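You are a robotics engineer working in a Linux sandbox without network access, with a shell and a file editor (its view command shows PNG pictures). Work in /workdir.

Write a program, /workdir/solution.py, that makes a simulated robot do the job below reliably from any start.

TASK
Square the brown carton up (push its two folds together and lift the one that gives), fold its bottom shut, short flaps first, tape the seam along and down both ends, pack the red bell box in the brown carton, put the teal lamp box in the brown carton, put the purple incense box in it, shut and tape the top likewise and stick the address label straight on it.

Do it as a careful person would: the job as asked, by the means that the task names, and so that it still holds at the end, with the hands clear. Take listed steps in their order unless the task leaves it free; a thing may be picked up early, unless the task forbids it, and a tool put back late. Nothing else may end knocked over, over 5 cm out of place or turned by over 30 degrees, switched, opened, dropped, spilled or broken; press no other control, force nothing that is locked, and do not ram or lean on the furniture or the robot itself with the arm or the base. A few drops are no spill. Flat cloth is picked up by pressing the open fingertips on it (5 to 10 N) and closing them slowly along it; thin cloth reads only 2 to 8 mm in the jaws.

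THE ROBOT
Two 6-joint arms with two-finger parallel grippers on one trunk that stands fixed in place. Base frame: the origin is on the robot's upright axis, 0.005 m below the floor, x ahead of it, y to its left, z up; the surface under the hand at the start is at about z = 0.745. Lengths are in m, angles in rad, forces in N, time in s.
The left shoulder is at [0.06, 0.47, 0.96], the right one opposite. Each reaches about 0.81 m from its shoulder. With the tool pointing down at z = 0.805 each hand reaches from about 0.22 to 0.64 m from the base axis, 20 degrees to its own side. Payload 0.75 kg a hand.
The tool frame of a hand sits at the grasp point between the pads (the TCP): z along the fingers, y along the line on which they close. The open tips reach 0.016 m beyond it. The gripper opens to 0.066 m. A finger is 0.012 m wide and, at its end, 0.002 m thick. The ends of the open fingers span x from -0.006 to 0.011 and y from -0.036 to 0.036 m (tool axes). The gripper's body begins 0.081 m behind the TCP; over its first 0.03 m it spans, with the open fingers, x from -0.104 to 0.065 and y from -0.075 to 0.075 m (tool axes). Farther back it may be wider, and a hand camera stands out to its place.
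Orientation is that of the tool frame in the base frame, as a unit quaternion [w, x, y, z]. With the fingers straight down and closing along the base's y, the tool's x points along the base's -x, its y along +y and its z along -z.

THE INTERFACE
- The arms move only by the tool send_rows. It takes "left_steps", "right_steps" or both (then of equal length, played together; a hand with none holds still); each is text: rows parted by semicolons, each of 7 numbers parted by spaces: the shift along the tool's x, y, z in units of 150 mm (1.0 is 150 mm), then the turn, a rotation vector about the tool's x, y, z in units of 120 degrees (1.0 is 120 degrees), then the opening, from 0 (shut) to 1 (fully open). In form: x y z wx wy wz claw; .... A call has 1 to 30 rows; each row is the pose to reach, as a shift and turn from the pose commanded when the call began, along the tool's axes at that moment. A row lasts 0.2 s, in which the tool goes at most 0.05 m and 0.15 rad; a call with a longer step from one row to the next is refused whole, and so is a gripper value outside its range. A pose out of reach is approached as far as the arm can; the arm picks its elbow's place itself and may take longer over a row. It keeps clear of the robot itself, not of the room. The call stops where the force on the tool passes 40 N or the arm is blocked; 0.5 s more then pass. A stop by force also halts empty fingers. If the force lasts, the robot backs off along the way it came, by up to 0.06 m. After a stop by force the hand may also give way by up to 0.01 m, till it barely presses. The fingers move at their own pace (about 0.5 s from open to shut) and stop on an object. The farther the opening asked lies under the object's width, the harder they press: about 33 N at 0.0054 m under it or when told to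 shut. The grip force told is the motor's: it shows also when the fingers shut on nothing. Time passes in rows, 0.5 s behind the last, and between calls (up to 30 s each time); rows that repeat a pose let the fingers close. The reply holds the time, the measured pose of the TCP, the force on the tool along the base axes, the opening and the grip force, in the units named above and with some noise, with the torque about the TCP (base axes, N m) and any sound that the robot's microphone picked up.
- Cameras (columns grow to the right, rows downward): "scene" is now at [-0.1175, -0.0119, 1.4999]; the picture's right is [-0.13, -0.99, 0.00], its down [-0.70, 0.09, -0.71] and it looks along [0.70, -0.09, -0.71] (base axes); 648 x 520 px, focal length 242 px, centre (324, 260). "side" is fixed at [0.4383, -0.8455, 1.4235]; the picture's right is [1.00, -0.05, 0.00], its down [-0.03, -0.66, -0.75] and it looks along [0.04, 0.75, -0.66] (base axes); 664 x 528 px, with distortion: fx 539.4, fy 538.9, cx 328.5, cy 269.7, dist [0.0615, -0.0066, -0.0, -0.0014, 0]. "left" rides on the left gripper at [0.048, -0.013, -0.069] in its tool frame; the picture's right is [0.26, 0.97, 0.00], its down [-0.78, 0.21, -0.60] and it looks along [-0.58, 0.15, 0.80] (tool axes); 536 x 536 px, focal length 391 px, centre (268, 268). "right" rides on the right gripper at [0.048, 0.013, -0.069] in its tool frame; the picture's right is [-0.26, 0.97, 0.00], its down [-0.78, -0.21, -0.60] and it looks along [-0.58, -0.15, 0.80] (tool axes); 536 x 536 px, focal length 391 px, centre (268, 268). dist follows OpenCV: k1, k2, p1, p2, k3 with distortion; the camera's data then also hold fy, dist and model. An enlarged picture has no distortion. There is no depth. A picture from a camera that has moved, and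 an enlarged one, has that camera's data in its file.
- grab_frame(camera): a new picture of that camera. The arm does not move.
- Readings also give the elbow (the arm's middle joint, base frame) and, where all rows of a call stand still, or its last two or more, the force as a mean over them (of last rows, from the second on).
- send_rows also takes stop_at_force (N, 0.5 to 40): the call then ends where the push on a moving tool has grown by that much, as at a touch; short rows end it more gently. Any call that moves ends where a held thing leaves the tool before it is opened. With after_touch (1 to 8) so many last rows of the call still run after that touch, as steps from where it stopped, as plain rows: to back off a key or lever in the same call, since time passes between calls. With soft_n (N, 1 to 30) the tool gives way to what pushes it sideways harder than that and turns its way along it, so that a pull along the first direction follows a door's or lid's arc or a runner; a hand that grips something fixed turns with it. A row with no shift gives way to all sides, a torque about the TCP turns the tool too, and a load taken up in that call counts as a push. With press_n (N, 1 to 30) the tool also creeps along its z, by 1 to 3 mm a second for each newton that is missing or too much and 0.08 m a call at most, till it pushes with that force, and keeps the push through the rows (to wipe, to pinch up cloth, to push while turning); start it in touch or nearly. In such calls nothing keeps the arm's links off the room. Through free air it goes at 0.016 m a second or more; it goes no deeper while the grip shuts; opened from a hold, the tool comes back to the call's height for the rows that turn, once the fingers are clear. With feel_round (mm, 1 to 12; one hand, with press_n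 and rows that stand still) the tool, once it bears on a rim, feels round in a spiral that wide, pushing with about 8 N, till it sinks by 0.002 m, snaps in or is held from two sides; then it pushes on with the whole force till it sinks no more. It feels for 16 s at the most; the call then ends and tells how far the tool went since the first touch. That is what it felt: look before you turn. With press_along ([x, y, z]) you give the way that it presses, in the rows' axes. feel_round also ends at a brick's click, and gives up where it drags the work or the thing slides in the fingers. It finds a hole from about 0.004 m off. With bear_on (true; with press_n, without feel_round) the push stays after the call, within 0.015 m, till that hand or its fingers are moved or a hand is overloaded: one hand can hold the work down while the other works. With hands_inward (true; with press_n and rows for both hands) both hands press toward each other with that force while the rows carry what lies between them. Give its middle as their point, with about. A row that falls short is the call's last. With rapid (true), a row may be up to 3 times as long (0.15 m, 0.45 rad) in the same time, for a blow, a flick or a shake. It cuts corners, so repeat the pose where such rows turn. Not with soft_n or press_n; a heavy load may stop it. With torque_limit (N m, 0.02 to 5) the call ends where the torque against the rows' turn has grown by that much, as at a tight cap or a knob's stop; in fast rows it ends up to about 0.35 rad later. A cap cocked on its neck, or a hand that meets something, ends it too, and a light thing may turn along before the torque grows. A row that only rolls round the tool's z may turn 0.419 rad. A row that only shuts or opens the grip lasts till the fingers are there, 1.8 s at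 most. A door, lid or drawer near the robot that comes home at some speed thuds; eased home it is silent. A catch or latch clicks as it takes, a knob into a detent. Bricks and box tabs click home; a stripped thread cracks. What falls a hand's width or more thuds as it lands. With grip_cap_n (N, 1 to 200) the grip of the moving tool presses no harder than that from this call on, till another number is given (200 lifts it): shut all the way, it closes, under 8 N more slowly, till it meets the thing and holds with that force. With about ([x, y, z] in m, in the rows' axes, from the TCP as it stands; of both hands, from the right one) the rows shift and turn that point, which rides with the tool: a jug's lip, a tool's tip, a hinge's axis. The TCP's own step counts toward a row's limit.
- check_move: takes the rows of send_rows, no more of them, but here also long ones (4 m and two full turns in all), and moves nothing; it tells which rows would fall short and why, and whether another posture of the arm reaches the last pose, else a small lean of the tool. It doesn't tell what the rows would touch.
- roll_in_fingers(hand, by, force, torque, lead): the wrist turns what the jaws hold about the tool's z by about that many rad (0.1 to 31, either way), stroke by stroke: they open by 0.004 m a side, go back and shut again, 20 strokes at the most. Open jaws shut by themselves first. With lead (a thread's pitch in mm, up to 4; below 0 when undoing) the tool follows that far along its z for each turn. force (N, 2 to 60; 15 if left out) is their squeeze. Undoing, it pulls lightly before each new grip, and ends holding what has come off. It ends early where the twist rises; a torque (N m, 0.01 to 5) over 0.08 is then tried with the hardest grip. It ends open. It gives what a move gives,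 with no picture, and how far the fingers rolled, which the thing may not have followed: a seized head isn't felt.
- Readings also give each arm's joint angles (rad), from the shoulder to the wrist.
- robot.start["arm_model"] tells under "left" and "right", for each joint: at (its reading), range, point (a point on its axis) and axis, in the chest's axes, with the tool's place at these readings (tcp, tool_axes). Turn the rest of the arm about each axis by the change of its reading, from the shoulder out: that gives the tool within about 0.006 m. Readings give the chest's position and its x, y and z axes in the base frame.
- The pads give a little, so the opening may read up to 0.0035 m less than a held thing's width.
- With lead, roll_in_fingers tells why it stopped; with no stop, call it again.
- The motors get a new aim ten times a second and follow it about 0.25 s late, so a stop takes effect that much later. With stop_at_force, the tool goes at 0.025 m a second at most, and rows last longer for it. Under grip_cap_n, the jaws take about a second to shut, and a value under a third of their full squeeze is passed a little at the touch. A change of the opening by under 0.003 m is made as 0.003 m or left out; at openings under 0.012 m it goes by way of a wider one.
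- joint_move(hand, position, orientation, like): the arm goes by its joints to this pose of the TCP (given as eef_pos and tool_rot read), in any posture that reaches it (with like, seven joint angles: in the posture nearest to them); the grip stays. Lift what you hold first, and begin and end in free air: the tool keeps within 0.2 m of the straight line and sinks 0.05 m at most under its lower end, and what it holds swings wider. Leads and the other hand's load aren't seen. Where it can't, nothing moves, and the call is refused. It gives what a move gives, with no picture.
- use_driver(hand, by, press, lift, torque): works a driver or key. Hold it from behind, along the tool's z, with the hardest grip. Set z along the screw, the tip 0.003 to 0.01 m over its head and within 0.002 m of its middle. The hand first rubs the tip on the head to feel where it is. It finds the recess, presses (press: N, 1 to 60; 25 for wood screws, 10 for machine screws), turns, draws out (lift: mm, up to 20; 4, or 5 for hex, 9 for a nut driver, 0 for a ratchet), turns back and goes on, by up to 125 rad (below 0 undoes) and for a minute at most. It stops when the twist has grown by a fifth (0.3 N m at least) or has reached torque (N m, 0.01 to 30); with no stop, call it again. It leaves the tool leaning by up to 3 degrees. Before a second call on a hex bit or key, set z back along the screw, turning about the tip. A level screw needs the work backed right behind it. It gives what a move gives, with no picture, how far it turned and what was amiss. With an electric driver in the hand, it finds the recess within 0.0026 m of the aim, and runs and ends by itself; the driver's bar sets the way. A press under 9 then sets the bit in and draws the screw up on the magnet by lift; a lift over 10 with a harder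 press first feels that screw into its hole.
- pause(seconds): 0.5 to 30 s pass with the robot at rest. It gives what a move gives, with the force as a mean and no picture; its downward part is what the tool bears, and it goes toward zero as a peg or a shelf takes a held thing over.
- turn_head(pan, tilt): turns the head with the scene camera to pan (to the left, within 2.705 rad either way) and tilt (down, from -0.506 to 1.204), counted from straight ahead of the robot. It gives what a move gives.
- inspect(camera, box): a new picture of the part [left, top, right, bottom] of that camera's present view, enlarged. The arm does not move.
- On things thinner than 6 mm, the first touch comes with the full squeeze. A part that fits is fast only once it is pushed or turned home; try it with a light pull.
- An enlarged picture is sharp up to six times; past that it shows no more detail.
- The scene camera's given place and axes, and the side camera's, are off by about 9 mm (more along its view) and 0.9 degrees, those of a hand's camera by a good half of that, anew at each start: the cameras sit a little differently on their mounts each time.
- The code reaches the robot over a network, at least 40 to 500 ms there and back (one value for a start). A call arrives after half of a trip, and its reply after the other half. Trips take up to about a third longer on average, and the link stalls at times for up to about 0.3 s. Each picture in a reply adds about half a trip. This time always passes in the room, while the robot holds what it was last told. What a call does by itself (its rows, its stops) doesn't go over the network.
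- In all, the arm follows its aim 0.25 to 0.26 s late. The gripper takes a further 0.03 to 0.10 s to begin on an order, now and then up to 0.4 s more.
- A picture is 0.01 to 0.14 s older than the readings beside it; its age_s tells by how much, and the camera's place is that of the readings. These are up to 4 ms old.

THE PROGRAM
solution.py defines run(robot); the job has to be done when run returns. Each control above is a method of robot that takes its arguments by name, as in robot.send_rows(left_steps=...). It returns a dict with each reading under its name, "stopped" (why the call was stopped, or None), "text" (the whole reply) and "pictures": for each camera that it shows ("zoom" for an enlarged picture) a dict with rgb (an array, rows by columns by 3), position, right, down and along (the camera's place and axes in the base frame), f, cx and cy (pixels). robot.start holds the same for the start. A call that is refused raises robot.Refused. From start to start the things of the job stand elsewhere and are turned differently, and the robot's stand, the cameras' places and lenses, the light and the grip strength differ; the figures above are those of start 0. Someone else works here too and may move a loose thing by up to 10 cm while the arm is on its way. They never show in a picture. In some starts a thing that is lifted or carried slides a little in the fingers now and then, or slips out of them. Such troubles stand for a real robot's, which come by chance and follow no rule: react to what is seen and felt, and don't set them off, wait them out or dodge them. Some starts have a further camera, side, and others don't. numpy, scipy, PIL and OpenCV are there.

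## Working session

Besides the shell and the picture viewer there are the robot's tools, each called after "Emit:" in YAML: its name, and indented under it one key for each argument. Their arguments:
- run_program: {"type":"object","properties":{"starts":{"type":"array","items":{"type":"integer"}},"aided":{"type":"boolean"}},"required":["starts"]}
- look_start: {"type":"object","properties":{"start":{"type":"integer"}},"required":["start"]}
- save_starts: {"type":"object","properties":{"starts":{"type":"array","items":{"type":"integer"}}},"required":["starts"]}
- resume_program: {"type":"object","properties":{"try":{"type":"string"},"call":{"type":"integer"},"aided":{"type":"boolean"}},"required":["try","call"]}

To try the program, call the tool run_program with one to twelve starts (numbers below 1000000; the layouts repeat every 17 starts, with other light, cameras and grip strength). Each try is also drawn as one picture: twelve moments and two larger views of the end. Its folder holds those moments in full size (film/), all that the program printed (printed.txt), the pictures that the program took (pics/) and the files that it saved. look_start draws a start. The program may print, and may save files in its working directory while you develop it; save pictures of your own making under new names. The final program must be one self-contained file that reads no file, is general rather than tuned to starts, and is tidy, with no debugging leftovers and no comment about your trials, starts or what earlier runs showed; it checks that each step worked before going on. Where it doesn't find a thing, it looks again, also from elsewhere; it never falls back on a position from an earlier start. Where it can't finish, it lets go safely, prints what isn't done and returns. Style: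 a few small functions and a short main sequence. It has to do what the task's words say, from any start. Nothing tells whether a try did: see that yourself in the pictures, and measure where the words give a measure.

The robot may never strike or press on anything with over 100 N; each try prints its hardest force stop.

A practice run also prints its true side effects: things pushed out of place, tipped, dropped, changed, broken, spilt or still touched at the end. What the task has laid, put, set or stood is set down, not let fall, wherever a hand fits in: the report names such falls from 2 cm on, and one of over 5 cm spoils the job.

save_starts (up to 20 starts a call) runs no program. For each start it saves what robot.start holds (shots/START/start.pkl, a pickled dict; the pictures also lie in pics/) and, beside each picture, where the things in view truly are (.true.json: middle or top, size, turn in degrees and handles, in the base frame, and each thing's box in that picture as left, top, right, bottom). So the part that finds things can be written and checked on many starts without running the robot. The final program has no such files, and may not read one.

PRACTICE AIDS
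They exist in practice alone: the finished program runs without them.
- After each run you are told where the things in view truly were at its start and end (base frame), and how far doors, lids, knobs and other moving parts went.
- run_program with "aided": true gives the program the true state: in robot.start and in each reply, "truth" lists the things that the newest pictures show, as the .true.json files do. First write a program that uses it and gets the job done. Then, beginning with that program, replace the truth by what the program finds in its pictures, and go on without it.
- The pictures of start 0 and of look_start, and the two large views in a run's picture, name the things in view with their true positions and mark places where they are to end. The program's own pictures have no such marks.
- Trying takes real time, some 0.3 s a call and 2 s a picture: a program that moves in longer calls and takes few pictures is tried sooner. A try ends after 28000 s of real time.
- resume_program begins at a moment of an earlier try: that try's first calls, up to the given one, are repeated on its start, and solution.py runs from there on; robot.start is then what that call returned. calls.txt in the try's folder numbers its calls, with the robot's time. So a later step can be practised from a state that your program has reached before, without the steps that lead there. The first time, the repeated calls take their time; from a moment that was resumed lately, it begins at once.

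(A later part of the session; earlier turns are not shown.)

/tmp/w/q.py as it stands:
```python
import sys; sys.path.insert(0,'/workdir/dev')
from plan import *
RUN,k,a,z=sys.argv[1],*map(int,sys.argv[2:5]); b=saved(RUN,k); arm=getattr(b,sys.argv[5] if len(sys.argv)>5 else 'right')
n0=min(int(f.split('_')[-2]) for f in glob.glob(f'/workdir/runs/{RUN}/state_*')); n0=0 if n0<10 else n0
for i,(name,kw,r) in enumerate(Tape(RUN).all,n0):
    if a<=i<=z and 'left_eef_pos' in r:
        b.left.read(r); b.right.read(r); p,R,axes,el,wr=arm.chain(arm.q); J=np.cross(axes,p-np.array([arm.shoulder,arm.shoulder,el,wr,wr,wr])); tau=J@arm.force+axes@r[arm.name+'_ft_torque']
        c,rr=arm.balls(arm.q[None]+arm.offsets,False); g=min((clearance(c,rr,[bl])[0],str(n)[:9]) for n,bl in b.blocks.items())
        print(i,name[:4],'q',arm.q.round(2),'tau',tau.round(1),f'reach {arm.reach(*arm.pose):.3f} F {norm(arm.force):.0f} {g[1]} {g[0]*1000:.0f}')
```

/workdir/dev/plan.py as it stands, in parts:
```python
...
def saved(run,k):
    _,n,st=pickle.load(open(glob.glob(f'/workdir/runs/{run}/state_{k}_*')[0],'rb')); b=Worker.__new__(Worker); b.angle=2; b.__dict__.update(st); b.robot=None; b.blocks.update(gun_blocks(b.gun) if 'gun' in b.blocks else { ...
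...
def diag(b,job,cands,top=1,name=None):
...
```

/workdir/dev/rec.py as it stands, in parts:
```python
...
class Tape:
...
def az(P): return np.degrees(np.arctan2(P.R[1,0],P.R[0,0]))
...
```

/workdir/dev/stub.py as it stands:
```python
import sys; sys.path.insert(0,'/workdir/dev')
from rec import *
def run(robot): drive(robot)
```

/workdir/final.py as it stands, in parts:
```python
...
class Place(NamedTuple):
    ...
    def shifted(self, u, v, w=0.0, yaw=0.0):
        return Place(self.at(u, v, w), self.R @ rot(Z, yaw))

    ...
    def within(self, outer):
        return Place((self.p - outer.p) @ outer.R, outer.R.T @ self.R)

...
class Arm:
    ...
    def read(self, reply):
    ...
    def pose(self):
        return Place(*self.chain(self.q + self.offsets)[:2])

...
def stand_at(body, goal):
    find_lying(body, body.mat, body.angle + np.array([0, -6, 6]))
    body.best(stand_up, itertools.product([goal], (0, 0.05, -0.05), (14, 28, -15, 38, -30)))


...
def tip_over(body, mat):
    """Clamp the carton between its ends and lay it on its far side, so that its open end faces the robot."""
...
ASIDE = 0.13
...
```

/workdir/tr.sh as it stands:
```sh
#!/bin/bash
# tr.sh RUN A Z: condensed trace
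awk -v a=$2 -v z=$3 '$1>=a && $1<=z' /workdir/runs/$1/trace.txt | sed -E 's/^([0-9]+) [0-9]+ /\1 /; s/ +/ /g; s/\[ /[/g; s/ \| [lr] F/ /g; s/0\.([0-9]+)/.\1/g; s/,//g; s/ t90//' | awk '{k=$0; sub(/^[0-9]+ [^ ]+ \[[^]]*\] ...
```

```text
truly, at the start (base frame, m): brown carton middle [0.423, -0.133, 0.733], turned -80.0 degrees; red bell box middle [0.485, 0.208, 0.781], turned -87.0 degrees; brown carton inside top [0.379, -0.14, 0.82], turned -80.0 degrees; teal lamp box middle [0.49, 0.108, 0.773], turned -87.0 degrees; purple incense box middle [0.572, 0.163, 0.761], turned -87.0 degrees; address label middle [0.348, 0.15, 0.819], turned -87.0 degrees; label feeder middle [0.374, 0.152, 0.781], turned -87.0 degrees; order board middle [0.442, 0.156, 0.737], turned -87.0 degrees; brown carton left bottom flap middle [0.329, -0.113, 0.74], turned to 0.0 degrees (shut 90.0, open 0.0); brown carton front bottom flap middle [0.331, -0.149, 0.733], turned to 0.0 degrees (shut 90.0, open 0.0); brown carton left wall middle [0.417, -0.098, 0.74], turned to 2.0 degrees (shut 90.0, open 0.0); brown carton left top flap middle [0.506, -0.083, 0.74], turned to 0.0 degrees (shut 90.0, open 0.0); brown carton back bottom flap middle [0.36, -0.316, 0.743], turned to 0.0 degrees (shut 90.0, open 0.0); brown carton front top flap middle [0.516, -0.117, 0.733], turned to 0.0 degrees (shut 90.0, open 0.0); brown carton back wall middle [0.452, -0.3, 0.743], turned to 178.0 degrees (shut 90.0, open 0.0); brown carton right bottom flap middle [0.37, -0.35, 0.736], turned to -0.0 degrees (shut 90.0, open 0.0)
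truly, at the end (base frame, m): brown carton middle [0.485, -0.108, 0.784], turned -69.0 degrees; red bell box middle [0.441, -0.069, 0.776], turned -68.0 degrees; brown carton inside top [0.404, -0.139, 0.739], turned -69.0 degrees; teal lamp box middle [0.463, -0.127, 0.765], turned -69.0 degrees; purple incense box middle [0.362, -0.124, 0.756], turned -70.0 degrees; address label middle [0.348, 0.15, 0.819], turned -87.0 degrees; brown carton right top flap middle [0.432, -0.213, 0.831], turned to 90.0 degrees (shut 90.0, open 0.0); brown carton right wall middle [0.447, -0.254, 0.784], turned to 89.1 degrees (shut 90.0, open 0.0); brown carton back top flap middle [0.364, -0.156, 0.834], turned to 90.2 degrees (shut 90.0, open 0.0); brown carton front top flap middle [0.445, -0.123, 0.834], turned to 90.3 degrees (shut 90.0, open 0.0); red tape gun middle [0.542, -0.587, 0.772], turned 25.0 degrees
truly, parts that move: brown carton left bottom flap turns from 90 (shut) to 0 (open) degrees: 0 at the start, 0 to 107.7 on the way, 89.7 at the end; brown carton front bottom flap turns from 90 (shut) to 0 (open) degrees: 0 at the start, -0.8 to 90.3 on the way, 90 at the end; brown carton left wall turns from 90 (shut) to 0 (open) degrees: 2 at the start, 2 to 135 on the way, 89.1 at the end; brown carton left top flap turns from 90 (shut) to 0 (open) degrees: 0 at the start, 0 to 100.5 on the way, 90 at the end; brown carton back bottom flap turns from 90 (shut) to 0 (open) degrees: 0 at the start, -2.6 to 90.3 on the way, 90 at the end; brown carton front top flap turns from 90 (shut) to 0 (open) degrees: 0 at the start, -1.5 to 90.3 on the way, 90.3 at the end; brown carton back wall turns from 90 (shut) to 0 (open) degrees: 178 at the start, 45 to 178 on the way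, 90.9 at the end; brown carton right bottom flap turns from 90 (shut) to 0 (open) degrees: -0 at the start, -0 to 149.5 on the way, 89.7 at the end
Stopped: the standing carton is not to be seen. Not done: shut and tape its top, stick the label on.

start 73: the program ran to its end; ended at 1589 s after 521 calls; force stops 0; side effects: none; picture: runs/106_start73/film.png
truly, at the start (base frame, m): brown carton middle [0.407, -0.077, 0.744], turned -79.0 degrees; red bell box middle [0.443, 0.223, 0.791], turned -86.0 degrees; brown carton inside top [0.363, -0.086, 0.83], turned -79.0 degrees; teal lamp box middle [0.449, 0.123, 0.784], turned -86.0 degrees; purple incense box middle [0.531, 0.178, 0.772], turned -86.0 degrees; address label middle [0.306, 0.164, 0.829], turned -86.0 degrees; brown carton left bottom flap middle [0.312, -0.059, 0.751], turned to 0.0 degrees (shut 90.0, open 0.0); brown carton front bottom flap middle [0.315, -0.095, 0.744], turned to 0.0 degrees (shut 90.0, open 0.0); label feeder middle [0.332, 0.166, 0.791], turned -86.0 degrees; brown carton left wall middle [0.4, -0.043, 0.751], turned to 2.0 degrees (shut 90.0, open 0.0); brown carton back bottom flap middle [0.346, -0.262, 0.753], turned to 0.0 degrees (shut 90.0, open 0.0); brown carton left top flap middle [0.489, -0.026, 0.751], turned to 0.0 degrees (shut 90.0, open 0.0); order board middle [0.401, 0.17, 0.748], turned -86.0 degrees; brown carton back wall middle [0.438, -0.244, 0.753], turned to 178.0 degrees (shut 90.0, open 0.0); brown carton front top flap middle [0.499, -0.06, 0.744], turned to 0.0 degrees (shut 90.0, open 0.0); brown carton right bottom flap middle [0.356, -0.295, 0.747], turned to -0.0 degrees (shut 90.0, open 0.0)
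truly, at the end (base frame, m): brown carton middle [0.423, -0.095, 0.794], turned -65.0 degrees; red bell box middle [0.376, -0.058, 0.786], turned -64.0 degrees; brown carton inside top [0.345, -0.132, 0.75], turned -65.0 degrees; teal lamp box middle [0.397, -0.106, 0.775], turned -64.0 degrees; purple incense box middle [0.301, -0.12, 0.767], turned -64.0 degrees; address label middle [0.301, -0.144, 0.847], turned -154.0 degrees; brown carton right top flap middle [0.378, -0.206, 0.84], turned to 91.7 degrees (shut 90.0, open 0.0); brown carton right wall middle [0.398, -0.244, 0.794], turned to 88.3 degrees (shut 90.0, open 0.0); red tape gun middle [0.536, -0.527, 0.783], turned 19.0 degrees; brown carton back top flap middle [0.307, -0.155, 0.845], turned to 90.2 degrees (shut 90.0, open 0.0); brown carton front top flap middle [0.384, -0.113, 0.845], turned to 90.2 degrees (shut 90.0, open 0.0); tape gun board middle [0.56, -0.513, 0.748], turned -72.0 degrees; label feeder middle [0.334, 0.165, 0.791], turned -86.0 degrees
truly, parts that move: brown carton left bottom flap turns from 90 (shut) to 0 (open) degrees: 0 at the start, 0 to 108.2 on the way, 89.7 at the end; brown carton front bottom flap turns from 90 (shut) to 0 (open) degrees: 0 at the start, -0.5 to 90.3 on the way, 90 at the end; brown carton left wall turns from 90 (shut) to 0 (open) degrees: 2 at the start, 2 to 135 on the way, 88.3 at the end; brown carton back bottom flap turns from 90 (shut) to 0 (open) degrees: 0 at the start, -0.5 to 90.3 on the way, 90 at the end; brown carton left top flap turns from 90 (shut) to 0 (open) degrees: 0 at the start, 0 to 100.5 on the way, 90 at the end; brown carton back wall turns from 90 (shut) to 0 (open) degrees: 178 at the start, 45 to 178 on the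 way, 91.7 at the end; brown carton front top flap turns from 90 (shut) to 0 (open) degrees: 0 at the start, -1.4 to 90.3 on the way, 90.2 at the end; brown carton right bottom flap turns from 90 (shut) to 0 (open) degrees: -0 at the start, -0 to 150.2 on the way, 89.7 at the end
The carton is packed, taped and labelled.

start 74: the program ran to its end; ended at 1756 s after 556 calls; force stops 0; side effects: none; picture: runs/106_start74/film.png
truly, at the start (base frame, m): brown carton middle [0.436, -0.104, 0.737], turned -94.0 degrees; red bell box middle [0.556, 0.175, 0.784], turned -97.0 degrees; brown carton inside top [0.392, -0.101, 0.823], turned -94.0 degrees; teal lamp box middle [0.545, 0.075, 0.777], turned -97.0 degrees; purple incense box middle [0.635, 0.115, 0.765], turned -97.0 degrees; address label middle [0.411, 0.141, 0.822], turned -97.0 degrees; brown carton back wall middle [0.425, -0.274, 0.746], turned to 178.0 degrees (shut 90.0, open 0.0); brown carton back bottom flap middle [0.331, -0.267, 0.746], turned to 0.0 degrees (shut 90.0, open 0.0); brown carton back top flap middle [0.518, -0.28, 0.746], turned to 0.0 degrees (shut 90.0, open 0.0); brown carton left wall middle [0.439, -0.069, 0.744], turned to 2.0 degrees (shut 90.0, open 0.0); brown carton front bottom flap middle [0.343, -0.098, 0.737], turned to 0.0 degrees (shut 90.0, open 0.0); brown carton front top flap middle [0.53, -0.111, 0.737], turned to 0.0 degrees (shut 90.0, open 0.0); brown carton left bottom flap middle [0.349, -0.063, 0.744], turned to 0.0 degrees (shut 90.0, open 0.0); brown carton left top flap middle [0.528, -0.076, 0.744], turned to 0.0 degrees (shut 90.0, open 0.0); label feeder middle [0.437, 0.138, 0.784], turned -97.0 degrees; order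 board middle [0.506, 0.13, 0.741], turned -97.0 degrees
truly, at the end (base frame, m): brown carton middle [0.486, -0.085, 0.787], turned -63.0 degrees; red bell box middle [0.439, -0.053, 0.779], turned -63.0 degrees; brown carton inside top [0.409, -0.124, 0.743], turned -63.0 degrees; teal lamp box middle [0.458, -0.111, 0.768], turned -62.0 degrees; purple incense box middle [0.365, -0.116, 0.76], turned -63.0 degrees; address label middle [0.367, -0.142, 0.84], turned -153.0 degrees; brown carton right top flap middle [0.445, -0.198, 0.834], turned to 89.9 degrees (shut 90.0, open 0.0); brown carton right wall middle [0.465, -0.236, 0.787], turned to 88.0 degrees (shut 90.0, open 0.0); brown carton back top flap middle [0.373, -0.149, 0.838], turned to 90.2 degrees (shut 90.0, open 0.0); red tape gun middle [0.509, -0.522, 0.776], turned 5.0 degrees; brown carton front top flap middle [0.448, -0.105, 0.838], turned to 90.2 degrees (shut 90.0, open 0.0); tape gun board middle [0.537, -0.525, 0.741], turned -92.0 degrees; brown carton back wall middle [0.334, -0.169, 0.787], turned to 92.0 degrees (shut 90.0, open 0.0)
truly, parts that move: brown carton back wall turns from 90 (shut) to 0 (open) degrees: 178 at the start, 45 to 178 on the way, 92 at the end; brown carton back bottom flap turns from 90 (shut) to 0 (open) degrees: 0 at the start, -1.1 to 90.3 on the way, 90 at the end; brown carton back top flap turns from 90 (shut) to 0 (open) degrees: 0 at the start, -0.8 to 90.3 on the way, 90.2 at the end; brown carton left wall turns from 90 (shut) to 0 (open) degrees: 2 at the start, 2 to 135 on the way, 88 at the end; brown carton front bottom flap turns from 90 (shut) to 0 (open) degrees: 0 at the start, -0.9 to 90.3 on the way, 90 at the end; brown carton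 front top flap turns from 90 (shut) to 0 (open) degrees: 0 at the start, -1.1 to 90.3 on the way, 90.2 at the end; brown carton left bottom flap turns from 90 (shut) to 0 (open) degrees: 0 at the start, 0 to 105.5 on the way, 89.7 at the end; brown carton left top flap turns from 90 (shut) to 0 (open) degrees: 0 at the start, -0.4 to 100.5 on the way, 89.9 at the end
The carton is packed, taped and labelled.
```

```bash
cd /workdir; cp dev/stub.py solution.py; ls runs/106_start67/pics | head -40; head -c 1500 runs/106_start67/calls.txt
```

```text
000_left.json
000_left.png
000_right.json
000_right.png
000_scene.json
000_scene.png
000_side.json
000_side.png
004_scene.json
004_scene.png
005_left.json
005_left.png
006_right.json
006_right.png
012_zoom.json
012_zoom.png
013_zoom.json
013_zoom.png
015_zoom.json
015_zoom.png
016_zoom.json
016_zoom.png
021_right.json
021_right.png
030_left.json
030_left.png
1 0.8 s joint_move
2 1.6 s joint_move
3 2.7 s turn_head
4 2.8 s grab_frame
5 2.9 s grab_frame
6 3.0 s grab_frame
7 7.4 s send_rows
8 8.2 s joint_move
9 11.4 s send_rows
10 12.2 s joint_move
11 12.2 s inspect
12 14.9 s inspect
13 15.4 s inspect
14 17.8 s inspect
15 27.4 s send_rows
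16 30.6 s send_rows
17 31.4 s joint_move
18 31.4 s grab_frame
19 38.1 s send_rows
20 41.6 s send_rows
21 42.4 s joint_move
22 52.1 s send_rows
23 54.7 s send_rows
24 55.5 s joint_move
25 55.5 s grab_frame
26 62.2 s send_rows
27 65.0 s send_rows
28 65.9 s joint_move
29 70.7 s send_rows
30 72.5 s send_rows
31 73.3 s joint_move
32 75.3 s send_rows
33 77.1 s send_rows
34 77.8 s joint_move
```

Emit:
run_program:
  starts: [65,67,72]
  aided: true

```text
start 65: the program ran to its end; ended at 1774 s after 574 calls; force stops 0; side effects: none; picture: runs/107_start65/film.png
truly, at the start (base frame, m): brown carton middle [0.45, -0.121, 0.742], turned -102.0 degrees; red bell box middle [0.581, 0.173, 0.79], turned -102.0 degrees; brown carton inside top [0.407, -0.111, 0.829], turned -102.0 degrees; teal lamp box middle [0.559, 0.075, 0.782], turned -102.0 degrees; purple incense box middle [0.653, 0.106, 0.77], turned -102.0 degrees; address label middle [0.433, 0.154, 0.828], turned -102.0 degrees; brown carton front bottom flap middle [0.359, -0.101, 0.742], turned to 0.0 degrees (shut 90.0, open 0.0); brown carton left bottom flap middle [0.37, -0.068, 0.749], turned to 0.0 degrees (shut 90.0, open 0.0); brown carton back bottom flap middle [0.323, -0.267, 0.752], turned to 0.0 degrees (shut 90.0, open 0.0); brown carton left wall middle [0.458, -0.087, 0.749], turned to 2.0 degrees (shut 90.0, open 0.0); brown carton back wall middle [0.414, -0.287, 0.752], turned to 178.0 degrees (shut 90.0, open 0.0); brown carton front top flap middle [0.542, -0.141, 0.742], turned to 0.0 degrees (shut 90.0, open 0.0); brown carton left top flap middle [0.546, -0.106, 0.749], turned to 0.0 degrees (shut 90.0, open 0.0); label feeder middle [0.459, 0.148,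 0.79], turned -102.0 degrees; brown carton back top flap middle [0.506, -0.307, 0.752], turned to 0.0 degrees (shut 90.0, open 0.0); order board middle [0.526, 0.134, 0.746], turned -102.0 degrees
truly, at the end (base frame, m): brown carton middle [0.479, -0.107, 0.793], turned -70.0 degrees; red bell box middle [0.435, -0.067, 0.785], turned -70.0 degrees; brown carton inside top [0.398, -0.137, 0.748], turned -70.0 degrees; teal lamp box middle [0.455, -0.124, 0.774], turned -70.0 degrees; purple incense box middle [0.354, -0.124, 0.765], turned -69.0 degrees; address label middle [0.357, -0.145, 0.845], turned -159.0 degrees; brown carton right top flap middle [0.425, -0.214, 0.84], turned to 89.9 degrees (shut 90.0, open 0.0); brown carton right wall middle [0.441, -0.254, 0.793], turned to 87.8 degrees (shut 90.0, open 0.0); red tape gun middle [0.357, -0.524, 0.781], turned 1.0 degrees; brown carton back top flap middle [0.359, -0.158, 0.843], turned to 90.2 degrees (shut 90.0, open 0.0); brown carton front top flap middle [0.438, -0.122, 0.843], turned to 90.2 degrees (shut 90.0, open 0.0); label feeder middle [0.459, 0.148, 0.79], turned -102.0 degrees; tape gun board middle [0.38, -0.54, 0.746], turned -102.0 degrees; brown carton back wall middle [0.318, -0.173, 0.793], turned to 92.2 degrees (shut 90.0, open 0.0)
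truly, parts that move: brown carton front bottom flap turns from 90 (shut) to 0 (open) degrees: 0 at the start, -1.1 to 90.3 on the way, 90 at the end; brown carton left bottom flap turns from 90 (shut) to 0 (open) degrees: 0 at the start, 0 to 107.8 on the way, 89.7 at the end; brown carton back bottom flap turns from 90 (shut) to 0 (open) degrees: 0 at the start, -1.5 to 90.3 on the way, 90 at the end; brown carton left wall turns from 90 (shut) to 0 (open) degrees: 2 at the start, 2 to 135 on the way, 87.8 at the end; brown carton back wall turns from 90 (shut) to 0 (open) degrees: 178 at the start, 45 to 178 on the way, 92.2 at the end; brown carton front top flap turns from 90 (shut) to 0 (open) degrees: 0 at the start, -0.8 to 90.3 on the way, 90.2 at the end; brown carton left top flap turns from 90 (shut) to 0 (open) degrees: 0 at the start, -0.7 to 100.5 on the way, 89.9 at the end; brown carton back top flap turns from 90 (shut) to 0 (open) degrees: 0 at the start, -1 to 90.3 on the way, 90.2 at the end

start 67: the program ran to its end; ended at 1224 s after 403 calls; force stops 24, the hardest at 53 N; side effects: boxed bell is still touched; boxed bell was dropped, not set down; red bell box was let fall 6 cm into its place; picture: runs/107_start67/film.png
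truly, at the start (base frame, m): brown carton middle [0.333, -0.19, 0.735], turned -94.0 degrees; red bell box middle [0.463, 0.121, 0.782], turned -95.0 degrees; brown carton inside top [0.289, -0.187, 0.821], turned -94.0 degrees; teal lamp box middle [0.456, 0.022, 0.775], turned -95.0 degrees; purple incense box middle [0.544, 0.065, 0.763], turned -95.0 degrees; address label middle [0.32, 0.083, 0.82], turned -95.0 degrees; label feeder middle [0.346, 0.081, 0.782], turned -95.0 degrees; brown carton left top flap middle [0.426, -0.162, 0.742], turned to 0.0 degrees (shut 90.0, open 0.0); brown carton front top flap middle [0.427, -0.197, 0.735], turned to 0.0 degrees (shut 90.0, open 0.0); brown carton left wall middle [0.336, -0.155, 0.742], turned to 2.0 degrees (shut 90.0, open 0.0); brown carton back top flap middle [0.415, -0.367, 0.745], turned to 0.0 degrees (shut 90.0, open 0.0); brown carton back wall middle [0.321, -0.36, 0.745], turned to 178.0 degrees (shut 90.0, open 0.0); order board middle [0.415, 0.075, 0.739], turned -95.0 degrees; brown carton left bottom flap middle [0.246, -0.149, 0.742], turned to 0.0 degrees (shut 90.0, open 0.0); brown carton front bottom flap middle [0.24, -0.184, 0.735], turned to 0.0 degrees (shut 90.0, open 0.0); brown carton right top flap middle [0.408, -0.401, 0.738], turned to -0.0 degrees (shut 90.0, open 0.0)
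truly, at the end (base frame, m): brown carton middle [0.417, -0.249, 0.869], turned -61.0 degrees; red bell box middle [0.392, 0.007, 0.769], turned 64.0 degrees; brown carton inside top [0.492, -0.207, 0.914], turned -61.0 degrees; teal lamp box middle [0.453, 0.034, 0.775], turned -101.0 degrees; purple incense box middle [0.542, 0.071, 0.763], turned -96.0 degrees; address label middle [0.318, 0.109, 0.82], turned -93.0 degrees; order board middle [0.413, 0.085, 0.739], turned -96.0 degrees; label feeder middle [0.344, 0.107, 0.782], turned -93.0 degrees; brown carton left top flap middle [0.434, -0.103, 0.779], turned to -0.3 degrees (shut 90.0, open 0.0); brown carton left wall middle [0.435, -0.103, 0.869], turned to 88.1 degrees (shut 90.0, open 0.0); brown carton left bottom flap middle [0.454, -0.141, 0.916], turned to 90.0 degrees (shut 90.0, open 0.0); brown carton back top flap middle [0.568, -0.171, 0.776], turned to 4.8 degrees (shut 90.0, open 0.0); brown carton front top flap middle [0.417, -0.249, 0.776], turned to 0.7 degrees (shut 90.0, open 0.0); brown carton back wall middle [0.571, -0.17, 0.869], turned to 91.9 degrees (shut 90.0, open 0.0); brown carton front bottom flap middle [0.454, -0.228, 0.92], turned to 90.2 degrees (shut 90.0, open 0.0); brown carton back bottom flap middle [0.533, -0.191, 0.92], turned to 90.2 degrees (shut 90.0, open 0.0)
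truly, parts that move: brown carton left top flap turns from 90 (shut) to 0 (open) degrees: 0 at the start, -0.7 to 0 on the way, -0.3 at the end; brown carton front top flap turns from 90 (shut) to 0 (open) degrees: 0 at the start, -5.9 to 15.9 on the way, 0.7 at the end; brown carton left wall turns from 90 (shut) to 0 (open) degrees: 2 at the start, 2 to 135 on the way, 88.1 at the end; brown carton back top flap turns from 90 (shut) to 0 (open) degrees: 0 at the start, -0.3 to 17.5 on the way, 4.8 at the end; brown carton back wall turns from 90 (shut) to 0 (open) degrees: 178 at the start, 45 to 178 on the way, 91.9 at the end; brown carton left bottom flap turns from 90 (shut) to 0 (open) degrees: 0 at the start, 0 to 111.2 on the way, 90 at the end; brown carton front bottom flap turns from 90 (shut) to 0 (open) degrees: 0 at the start, -0.7 to 90.3 on the way, 90.2 at the end; brown carton right top flap turns from 90 (shut) to 0 (open) degrees: -0 at the start, -0.1 to 1.5 on the way, 0.9 at the end

start 72: the program ran to its end; ended at 2070 s after 648 calls; force stops 0; side effects: none; picture: runs/107_start72/film.png
truly, at the start (base frame, m): brown carton middle [0.423, -0.133, 0.733], turned -80.0 degrees; red bell box middle [0.485, 0.208, 0.781], turned -87.0 degrees; brown carton inside top [0.379, -0.14, 0.82], turned -80.0 degrees; teal lamp box middle [0.49, 0.108, 0.773], turned -87.0 degrees; purple incense box middle [0.572, 0.163, 0.761], turned -87.0 degrees; address label middle [0.348, 0.15, 0.819], turned -87.0 degrees; label feeder middle [0.374, 0.152, 0.781], turned -87.0 degrees; order board middle [0.442, 0.156, 0.737], turned -87.0 degrees; brown carton left bottom flap middle [0.329, -0.113, 0.74], turned to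 0.0 degrees (shut 90.0, open 0.0); brown carton front bottom flap middle [0.331, -0.149, 0.733], turned to 0.0 degrees (shut 90.0, open 0.0); brown carton left wall middle [0.417, -0.098, 0.74], turned to 2.0 degrees (shut 90.0, open 0.0); brown carton left top flap middle [0.506, -0.083, 0.74], turned to 0.0 degrees (shut 90.0, open 0.0); brown carton back bottom flap middle [0.36, -0.316, 0.743], turned to 0.0 degrees (shut 90.0, open 0.0); brown carton front top flap middle [0.516, -0.117, 0.733], turned to 0.0 degrees (shut 90.0, open 0.0); brown carton back wall middle [0.452, -0.3, 0.743], turned to 178.0 degrees (shut 90.0, open 0.0); brown carton right bottom flap middle [0.37, -0.35, 0.736], turned to -0.0 degrees (shut 90.0, open 0.0)
truly, at the end (base frame, m): brown carton middle [0.479, -0.108, 0.784], turned -69.0 degrees; red bell box middle [0.435, -0.069, 0.776], turned -68.0 degrees; brown carton inside top [0.398, -0.139, 0.739], turned -69.0 degrees; teal lamp box middle [0.456, -0.128, 0.765], turned -68.0 degrees; purple incense box middle [0.354, -0.125, 0.756], turned -68.0 degrees; address label middle [0.356, -0.146, 0.836], turned -159.0 degrees; brown carton right top flap middle [0.427, -0.215, 0.83], turned to 90.2 degrees (shut 90.0, open 0.0); brown carton right wall middle [0.443, -0.255, 0.784], turned to 88.6 degrees (shut 90.0, open 0.0); brown carton back top flap middle [0.359, -0.159, 0.834], turned to 90.2 degrees (shut 90.0, open 0.0); brown carton front top flap middle [0.439, -0.124, 0.834], turned to 90.2 degrees (shut 90.0, open 0.0)
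truly, parts that move: brown carton left bottom flap turns from 90 (shut) to 0 (open) degrees: 0 at the start, 0 to 107.7 on the way, 89.7 at the end; brown carton front bottom flap turns from 90 (shut) to 0 (open) degrees: 0 at the start, -1.6 to 90.3 on the way, 90 at the end; brown carton left wall turns from 90 (shut) to 0 (open) degrees: 2 at the start, 2 to 135 on the way, 88.6 at the end; brown carton left top flap turns from 90 (shut) to 0 (open) degrees: 0 at the start, 0 to 100.5 on the way, 89.9 at the end; brown carton back bottom flap turns from 90 (shut) to 0 (open) degrees: 0 at the start, -3.4 to 90.3 on the way, 90 at the end; brown carton front top flap turns from 90 (shut) to 0 (open) degrees: 0 at the start, -1.2 to 90.3 on the way, 90.2 at the end; brown carton back wall turns from 90 (shut) to 0 (open) degrees: 178 at the start, 45 to 178 on the way, 91.4 at the end; brown carton right bottom flap turns from 90 (shut) to 0 (open) degrees: -0 at the start, -0 to 149.4 on the way, 89.7 at the end
```

```bash
cd /workdir && head -30 runs/107_start67/log.txt | cut -c1-150; sed -n '/== 6 ret/,$p' runs/107_start67/log.txt | cut -c1-150 | head -30
```

```text
== 0 survey call 6 t=3
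[11] teal lamp box [0.67] moved[ 29 -59] -3 0.06 err[-15  -1] 2 
[12] order board [0.87] moved[-3 16] -2  
[14] flat carton [0.47, 0.88] moved[ -4 -27] 0 err[-3  2] -1 0 
   gauge [ 0.9 -1.5 -1.8] -0.5 [-1.  1. -1.] [ 1. -1.  1.]
[86] order board [0.83] moved[3 1] 0  
[87] red bell box [1.0] moved[-50 -37] 0 0.075 err[-2  1] 1 
[88] teal lamp box [0.96] moved[ 50 -36] 0 0.06 err[-2  0] 1 
[89] purple incense box [0.99] moved[ 0 48] 0 0.036 err[-2  1] 1 
[90] tape gun [0.88] moved[ 18 -48] 5  
== 1 square call 91 t=345
   chose push_open [0.1, 23, 15] room 11 cpu 10
[99] lying carton [0.7] moved[1 2] 0 1.8 err[0 0] 1 0 lw=2
[106] lying carton [0.74] moved[0 0] 0 1.8 err[0 0] 1 0 lw=2
[109] lead:133: stopped in row 4 (left hand): the force on the tool passed its limit at 40 N (the readings are from after the stop); the commanded pos
[126] lying carton [0.86] moved[49  4] 1 71.5 err[1 1] 0 0 lw=72
== 2 set_square call 127 t=457
   chose work_at (array([ 0.27, -0.06]), 27, 'az', -68) room 2 cpu 9
[128] lying carton [0.87] moved[0 0] 0 71.5 err[0 1] 0 0 lw=72
   chose stand_up [-0.05, 14] room 2 cpu 0
[133] stand_up:188:  right hand out of reach, approached as far as the arm can: row 13 (row 13: the arm would meet the robot's body; short by 0.007 m 
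[141] standing carton [0.84] moved[18 -9] -8 81.4 err[ 1  0 -1] 1 90 lw=82
   TIGHT shear:209 left far -5
   TIGHT shear:210 left far -5
[159] standing carton [0.79] moved[-1 -2] 0 88.9 err[ 1  0 -1] 1 90 lw=89
== 3 fold_flaps call 160 t=568
[175] overbend:305: stopped in row 1 (right hand): the held thing left the tool; the commanded pose is now the measured one
[181] standing carton [0.78] moved[-1  0] 0 87.7 err[ 0  0 -1] 0 90 lbf=110 lw=88 rbf=99
   chose <lambda> 34 room 14 cpu 0
[202] standing carton [0.83] moved[1 0] -1 40.8 46.3 err[ 0  0 -1] 0 90 bbf=46 fbf=40 lbf=88 lw=88 rbf=92
== 6 return_gun call 267 t=872
   chose lower_gun 0 room 60 cpu 0
[274] tape gun [0.8] moved[ 4 -5] 0 err[3 0] 0 
[276] standing carton [0.62, 0.6] moved[0 1] 1 88.0 err[ 1  0 -1] 0 90 rbf=91
== 7 turn_upright call 277 t=897
[278] order board [0.82] moved[0 0] 0  
[279] red bell box [1.0] moved[-50 -37] 0 0.075 err[-2  1] 1 
[280] teal lamp box [0.96] moved[ 50 -36] 0 0.06 err[-2  0] 1 
[281] purple incense box [0.99] moved[ 0 48] -0 0.036 err[-2  1] 1 
   chose work_at (array([ 0.27, -0.01]), 27, 'az', -68) room 5 cpu 36
   chose turn_by (array([ 0.32, -0.  ]), 10, 'az', -85) room -3 cpu 1
[288] tip_over:260:  left hand out of reach, approached as far as the arm can: row 15 (row 15: the arm would meet the robot's body; short by 0.003 m a
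[291] tip_over:262:  left hand out of reach, approached as far as the arm can: row 27 (row 27: joint 6 at its end (1 is at the shoulder); short by 0.0
[294] lying carton [0.53, 0.55] moved[-27  20] 12 89.8 err[138  35] -1 90 bbf=90 fbf=90 lbf=90 rbf=91
   chose stand_up [0, 14] room 22 cpu 0
[296] stand_up:187:  right hand out of reach, approached as far as the arm can: row 6 (row 6: the arm would meet the robot's body; short by 0.009 m an
[297] stand_up:187:  right hand out of reach, approached as far as the arm can: row 1 (row 1: the arm would meet the robot's body; short by 0.011 m an
[301] stand_up:188: stopped in row 29 (right hand): the force on the tool passed its limit at 40 N (the readings are from after the stop); the command
[303] stand_up:188: stopped (right hand): the force on the tool passed its limit at 40 N (the readings are from after the stop); the commanded pose is
[304] stand_up:188: stopped in row 5 (right hand): the force on the tool passed its limit at 40 N (the readings are from after the stop); the commande
[306] stand_up:188: stopped (right hand): the force on the tool passed its limit at 52 N (the readings are from after the stop); the commanded pose is
[307] stand_up:188: stopped in row 4 (right hand): the force on the tool passed its limit at 43 N (the readings are from after the stop); the commande
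[309] stand_up:188: stopped (right hand): the force on the tool passed its limit at 50 N (the readings are from after the stop); the commanded pose is
[311] stand_up:188: stopped in row 3 (right hand): the force on the tool passed its limit at 49 N (the readings are from after the stop); the commande
[313] stand_up:188: stopped (right hand): the force on the tool passed its limit at 53 N (the readings are from after the stop); the commanded pose is
[318] standing carton [0.44, 0.55] moved[-81  52] 0 88.6 err[  0   1 -85] -0 90 bbf=90 fbf=90 ftf=6 lbf=90 lw=88 rbf=91
== 8 pack call 319 t=1042
[320] red bell box [0.86] moved[-7 -2] -1 0.075 err[-3  0] 1 
   chose <lambda> [0, 0, 0, 68] room 4 cpu 0
[324] red bell box [0.86] moved[0 0] 0 0.075 err[-3  0] 1 
```

View /workdir/runs/107_start67/film.png

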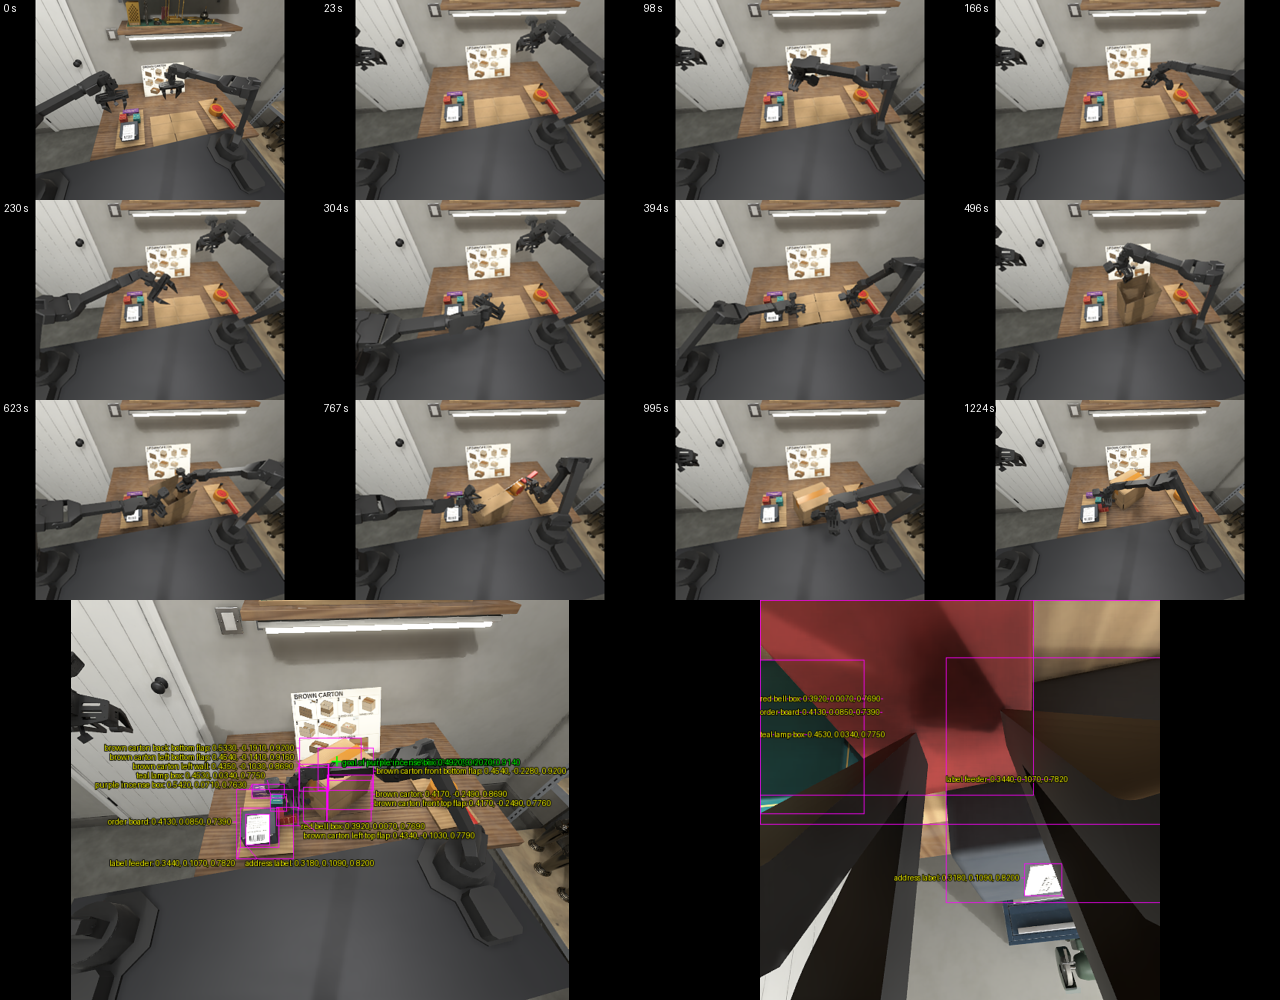

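```bash
cd /workdir && grep "^\[288\]\|^\[291\]\|^\[133\]" runs/107_start67/log.txt | cut -c1-700; ./tr.sh 107_start67 282 294 150; python3 /tmp/w/q.py 107_start67 7 282 292 left; cat /tmp/w/m4.py; grep -h "chose turn_by" runs/10[137]*/log.txt runs/099*/log.txt
```

```text
[133] stand_up:188:  right hand out of reach, approached as far as the arm can: row 13 (row 13: the arm would meet the robot's body; short by 0.007 m and 0.07 rad)
[288] tip_over:260:  left hand out of reach, approached as far as the arm can: row 15 (row 15: the arm would meet the robot's body; short by 0.003 m and 0.0 rad)
[291] tip_over:262:  left hand out of reach, approached as far as the arm can: row 27 (row 27: joint 6 at its end (1 is at the shoulder); short by 0.017 m and 0.052 rad)
282 tip_over:259 [2 -2 6] w0 [0 0 -8] w53 [.245 -.218 .869] y-67.0 bbf=90 fbf=90 lbf=90 lw=88
284 tip_over:259 [2 -4 3] w0 [1 -2 -6] w66 [.245 -.218 .869] y-67.0 bbf=90 fbf=90 lbf=90 lw=88
285 tip_over:259 [1 -4 1] w0 [-10 2 2] w66 [.245 -.218 .869] y-67.0 bbf=90 fbf=90 lbf=90 lw=88 rbf=91
289 tip_over:260 [-7 5 13] w0 [-9 2 7] w66 [.27 -.251 .869] y-71.0 bbf=90 lbf=90 lw=88 rbf=91
290 tip_over:260 [7 -10 -8] w0 [10 -4 -8] w66 [.27 -.251 .869] y-71.0 bbf=90 fbf=90 lbf=90 lw=88 rbf=91
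291 tip_over:262 [10 -3 4] w0 [11 -3 -8] w66 [.27 -.251 .869] y-71.0 bbf=90 fbf=90 lbf=90 rbf=91
282 send q [-1.34  0.35  2.11 -0.24 -0.7   0.24] tau [ 0.4 -2.7 -2.5  0.1 -0.8  0.1] reach 0.353 F 6 platform 67
283 join q [-1.34  0.35  2.11 -0.25 -0.7   0.24] tau [ 0.8 -1.6 -2.2  0.  -0.6  0. ] reach 0.353 F 6 platform 67
284 send q [-1.34  0.35  2.11 -0.25 -0.7   0.24] tau [ 0.3 -1.4 -2.2  0.1 -0.7  0. ] reach 0.353 F 5 platform 67
285 send q [-1.34  0.35  2.11 -0.25 -0.7   0.24] tau [-0.1 -0.5 -1.5  0.2 -0.3  0. ] reach 0.353 F 4 platform 67
286 send q [-1.34  0.35  2.11 -0.25 -0.7   0.24] tau [ 0.2 -1.3 -2.3  0.1 -0.7  0.1] reach 0.353 F 6 platform 67
287 join q [-1.34  0.35  2.11 -0.25 -0.7   0.24] tau [ 0.3 -1.6 -2.5  0.1 -0.8  0. ] reach 0.353 F 6 platform 67
288 send q [-1.33  0.58  2.04 -0.19 -0.88  0.17] tau [-0.3 -3.7  0.9 -0.1 -0.6 -0.1] reach 0.369 F 15 platform -4
289 send q [-0.98  0.87  1.67  0.64 -0.85 -0.26] tau [-2.4 -6.1 -1.4  0.6 -1.7  0.3] reach 0.451 F 16 feeder -8
290 send q [-0.92  0.58  1.85  0.76 -0.75 -0.42] tau [ 0.8  4.  -0.4 -0.4  1.2 -0. ] reach 0.414 F 15 feeder 40
291 send q [-0.25 -0.4   1.98 -2.98 -0.92  3.07] tau [-0.4 -0.3 -3.7  0.1  2.5  0. ] reach 0.383 F 11 left shou 236
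292 join q [-0.2  -0.24  1.63  0.    1.11  0.08] tau [-0.   1.3  3.6 -0.   1.7 -0. ] reach 0.459 F 10 left shou 250
import sys; sys.path.insert(0,'/workdir/dev')
from plan import *
for s in eval(sys.argv[1]):
    b=world(s); print(s,end=''); b.park(b.left)
    def packing(d,c): d.top=c.shifted(ASIDE,0); d.spot=c; d.lower=SHUT; d.park(d.right); pack(d); seal(d); stick_label(d)
    diag(b,packing,[c for c in spots(b,2*HALF+CARD/2) if has_room(b,c.shifted(ASIDE,0))])
   chose turn_by (array([ 0.32, -0.  ]), 10, 'az', -72) room 3 cpu 1
   chose turn_by (array([ 0.32, -0.  ]), 20, 'az', -74) room 15 cpu 0
   chose turn_by (array([ 0.32, -0.04]), 0, 'az', -80) room 5 cpu 1
   chose turn_by (array([ 0.32, -0.04]), 20, 'az', -74) room 15 cpu 0
   chose turn_by (array([0.32, 0.04]), 0, 'az', -87) room 19 cpu 1
   chose turn_by (array([0.32, 0.  ]), 10, 'az', -76) room 5 cpu 1
   chose turn_by (array([ 0.32, -0.04]), 20, 'az', -77) room 13 cpu 1
   chose turn_by (array([ 0.32, -0.04]), 0, 'az', -81) room 8 cpu 1
   chose turn_by (array([ 0.32, -0.  ]), 10, 'az', -76) room 3 cpu 1
   chose turn_by (array([0.32, 0.  ]), 20, 'az', -82) room 15 cpu 0
   chose turn_by (array([0.32, 0.04]), 0, 'az', -89) room 13 cpu 1
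   chose turn_by (array([0.32, 0.  ]), 20, 'az', -84) room 15 cpu 0
   chose turn_by (array([ 0.32, -0.  ]), 20, 'az', -82) room 15 cpu 0
   chose turn_by (array([ 0.32, -0.  ]), 10, 'az', -85) room -3 cpu 1
   chose turn_by (array([0.32, 0.04]), 0, 'az', -87) room 12 cpu 1
   chose turn_by (array([ 0.32, -0.04]), 20, 'az', -74) room 15 cpu 0
   chose turn_by (array([0.32, 0.  ]), 20, 'az', -84) room 15 cpu 0
   chose turn_by (array([0.32, 0.04]), 0, 'az', -89) room 15 cpu 1
   chose turn_by (array([0.28, 0.04]), 0, 'az', -88) room 13 cpu 1
```

```bash
cd /workdir && cat > /tmp/w/tb.py <<'EOF'
import sys; sys.path.insert(0,'/workdir/dev')
from plan import *
for RUN in sys.argv[2:]:
    b=saved(RUN,7); b.spot=saved(RUN,8).spot; print(RUN,b.top.p.round(3),round(az(b.top)))
    def turn_by(body, mat):
        tip_over(body, mat); stand_at(body, body.spot.shifted(ASIDE, 0))
    diag(b,turn_by,[b.board.shifted(u, v, 0, yaw) for v, u, yaw in itertools.product((0, -0.04, 0.04), (0.32, 0.28), (10, 0, 20))],int(sys.argv[1]))
EOF
python3 /tmp/w/tb.py 5 107_start67; python3 /tmp/w/tb.py 1 103_start5{1,2,3,5,6,8,9} 103_start62; python3 - <<'EOF'
import sys; sys.path.insert(0,'/workdir/dev')
from plan import *
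b=saved('107_start67',7); T=Tape('107_start67').all
for n in (287,288,289,290):
    r=T[n][2]
    for a in b.arms: a.read(r); print(n,a.name,(a.pose.shifted(.003,0,.016).within(b.top).p*1000).round(),(a.force@b.top.R).round(),end=' | ')
    print(len(T[n][1].get('left_steps','').split(';')))
EOF
```

```text
107_start67 [ 0.327 -0.188  0.919] -67
   turn_by 0/18 1s [0.32 0.04] az-95  tip_over:260l platform -11
   turn_by 0/18 1s [0.32 0.04] az-75  tip_over:260l platform -11; tip_over:260r q4 3
   turn_by 0/18 1s [0.28 0.04] az-95  tip_over:260l platform -11
   turn_by 0/18 1s [0.28 0.04] az-85  tip_over:260l platform -11; tip_over:260l feeder 4
   turn_by 0/18 1s [0.28 0.04] az-75  tip_over:260l platform -11; tip_over:260l feeder 4
103_start51 [ 0.365 -0.142  0.925] -68
   turn_by 14/18 1s [0.28 0.04] az-82  tip_over:260l feeder 3
103_start52 [ 0.385 -0.128  0.932] -67
   turn_by 3/3 0s [ 0.32 -0.  ] az-74  tip_over:260l feeder 15; tip_over:260r q1 15
103_start53 [ 0.423 -0.154  0.921] -72
   turn_by 4/18 0s [ 0.32 -0.04] az-80  tip_over:260l feeder 5
103_start55 [ 0.371 -0.117  0.936] -68
   turn_by 12/14 1s [0.32 0.04] az-87  tip_over:260l teal 19
103_start56 [ 0.35  -0.099  0.928] -65
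   turn_by 16/18 1s [0.28 0.04] az-86  tip_over:260l platform 5
103_start58 [ 0.43  -0.146  0.935] -72
   turn_by 4/18 0s [ 0.32 -0.04] az-81  tip_over:260l feeder 8
103_start59 [ 0.398 -0.148  0.925] -73
   turn_by 13/18 1s [0.28 0.04] az-86  tip_over:260l feeder 3
103_start62 [ 0.37  -0.13   0.928] -67
   turn_by 3/3 0s [ 0.32 -0.  ] az-84  tip_over:260l feeder 15
287 left [-154.  -50.   27.] [5. 0. 3.] | 287 right [153. -50.  29.] [-5. -8.  3.] | 1
288 left [-139.  -50.  -43.] [-11.   1.  10.] | 288 right [138. -52. -50.] [-0. -4.  5.] | 30
289 left [ -77.   37. -104.] [-8. -5. 13.] | 289 right [190.   3. -93.] [-5. -8.  7.] | 30
290 left [-108.   61.  -19.] [12.  3. -8.] | 290 right [228. -33.  -0.] [ 8.  8. -8.] | 22
```

```bash
cd /workdir && python3 - <<'EOF'
import sys; sys.path.insert(0,'/workdir/dev')
from plan import *
T=Tape('107_start67').all
for n in (133,288,291,296,297):
    nm,k,r=T[n]; print(n,[ (x,len(v.split(';'))) for x,v in k.items() if 'steps' in x],round(r['time_s']-T[n-1][2]['time_s'],1),r['stopped'],[l for l in r['text'].split('\n') if not l.startswith(('left_','right_','chest','head','time'))])
print(T[288][1]['left_steps'].replace(';','\n')[700:1300])
EOF
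grep -h "out of reach" runs/10[0-7]*/log.txt | sed 's/^\[[0-9]*\] //; s/out of reach, approached as far as the arm can//; s/(1 is at the shoulder)//' | cut -c1-150 | sort | head -50
```

```text
133 [('right_steps', 15)] 3.2 None ["right hand out of reach, approached as far as the arm can: row 13 (row 13: the arm would meet the robot's body; short by 0.007 m and 0.07 rad)", "right joints allow a turn about the tool's z of: [0.0, 0.0]", 'stops so far: 1, the hardest at 40 N']
288 [('left_steps', 30), ('right_steps', 30)] 3.7 None ["left hand out of reach, approached as far as the arm can: row 15 (row 15: the arm would meet the robot's body; short by 0.003 m and 0.0 rad)", "left joints allow a turn about the tool's z of: [0.524, 0.0]", "right joints allow a turn about the tool's z of: [5.76, -0.175]", 'stops so far: 1, the hardest at 40 N']
291 [('left_steps', 27)] 6.1 None ['left hand out of reach, approached as far as the arm can: row 27 (row 27: joint 6 at its end (1 is at the shoulder); short by 0.017 m and 0.052 rad)', "left joints allow a turn about the tool's z of: [0.0, -6.109]", 'stops so far: 1, the hardest at 40 N']
296 [('right_steps', 30)] 1.7 None ["right hand out of reach, approached as far as the arm can: row 6 (row 6: the arm would meet the robot's body; short by 0.009 m and 0.035 rad)", "right joints allow a turn about the tool's z of: [0.0, -0.349]", 'stops so far: 1, the hardest at 40 N']
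297 [('right_steps', 1)] 0.8 None ["right hand out of reach, approached as far as the arm can: row 1 (row 1: the arm would meet the robot's body; short by 0.011 m and 0.07 rad)", "right joints allow a turn about the tool's z of: [0.0, -0.349]", 'stops so far: 1, the hardest at 40 N']
0.00369 0.00000
0.38632 -0.02295 0.19180 -0.00048 -0.00755 -0.00375 0.00000
0.42234 -0.02599 0.20593 -0.00044 -0.00752 -0.00380 0.00000
0.45835 -0.02903 0.22005 -0.00041 -0.00749 -0.00385 0.00000
0.46270 -0.03003 0.25303 0.00026 -0.00354 -0.00207 0.00000
0.45578 -0.02898 0.28587 0.00021 -0.00364 -0.00026 0.00000
0.44884 -0.02792 0.31870 0.00016 -0.00373 -0.00003 0.00000
0.39220 -0.01065 0.33545 -0.00235 -0.01314 -0.00138 0.00000
0.21882 0.00752 0.30022 -0.00441 -0.02873 -0.00467 0.00000
0.20345 0.01352 0.28571 -0.00532 -0.02583 -0.00526 0.00000
0.17324 0.01635 0.27799 -0.00531 -0.02559 -0.0051
lift:378:  right hand : row 11 (row 11: the arm would meet the robot's body; short by 0.006 m and 0.0 rad)
lower_gun:514:  right hand : row 1 (row 1: the arm can't take that pose from this posture; short by 0.013 m and 0.105 rad)
lower_gun:514:  right hand : row 13 (row 13: the arm can't take that pose from this posture; short by 0.009 m and 0.087 rad)
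pack:629:  left hand : row 1 (row 1: the arm can't take that pose from this posture; short by 0.0 m and 0.052 rad)
stand_up:179:  right hand : row 1 (row 1: the arm can't take that pose from this posture; short by 0.0 m and 0.07 rad)
stand_up:181:  right hand : row 4 (row 4: joint 6 at its end ; short by 0.008 m and 0.052 rad)
stand_up:187:  right hand : row 1 (row 1: the arm would meet the robot's body; short by 0.011 m and 0.07 rad)
stand_up:187:  right hand : row 6 (row 6: the arm would meet the robot's body; short by 0.009 m and 0.035 rad)
stand_up:188:  right hand : row 13 (row 13: the arm would meet the robot's body; short by 0.007 m and 0.07 rad)
tip_over:260:  left hand : row 15 (row 15: the arm would meet the robot's body; short by 0.003 m and 0.0 rad)
tip_over:262:  left hand : row 27 (row 27: joint 6 at its end ; short by 0.017 m and 0.052 rad)
```

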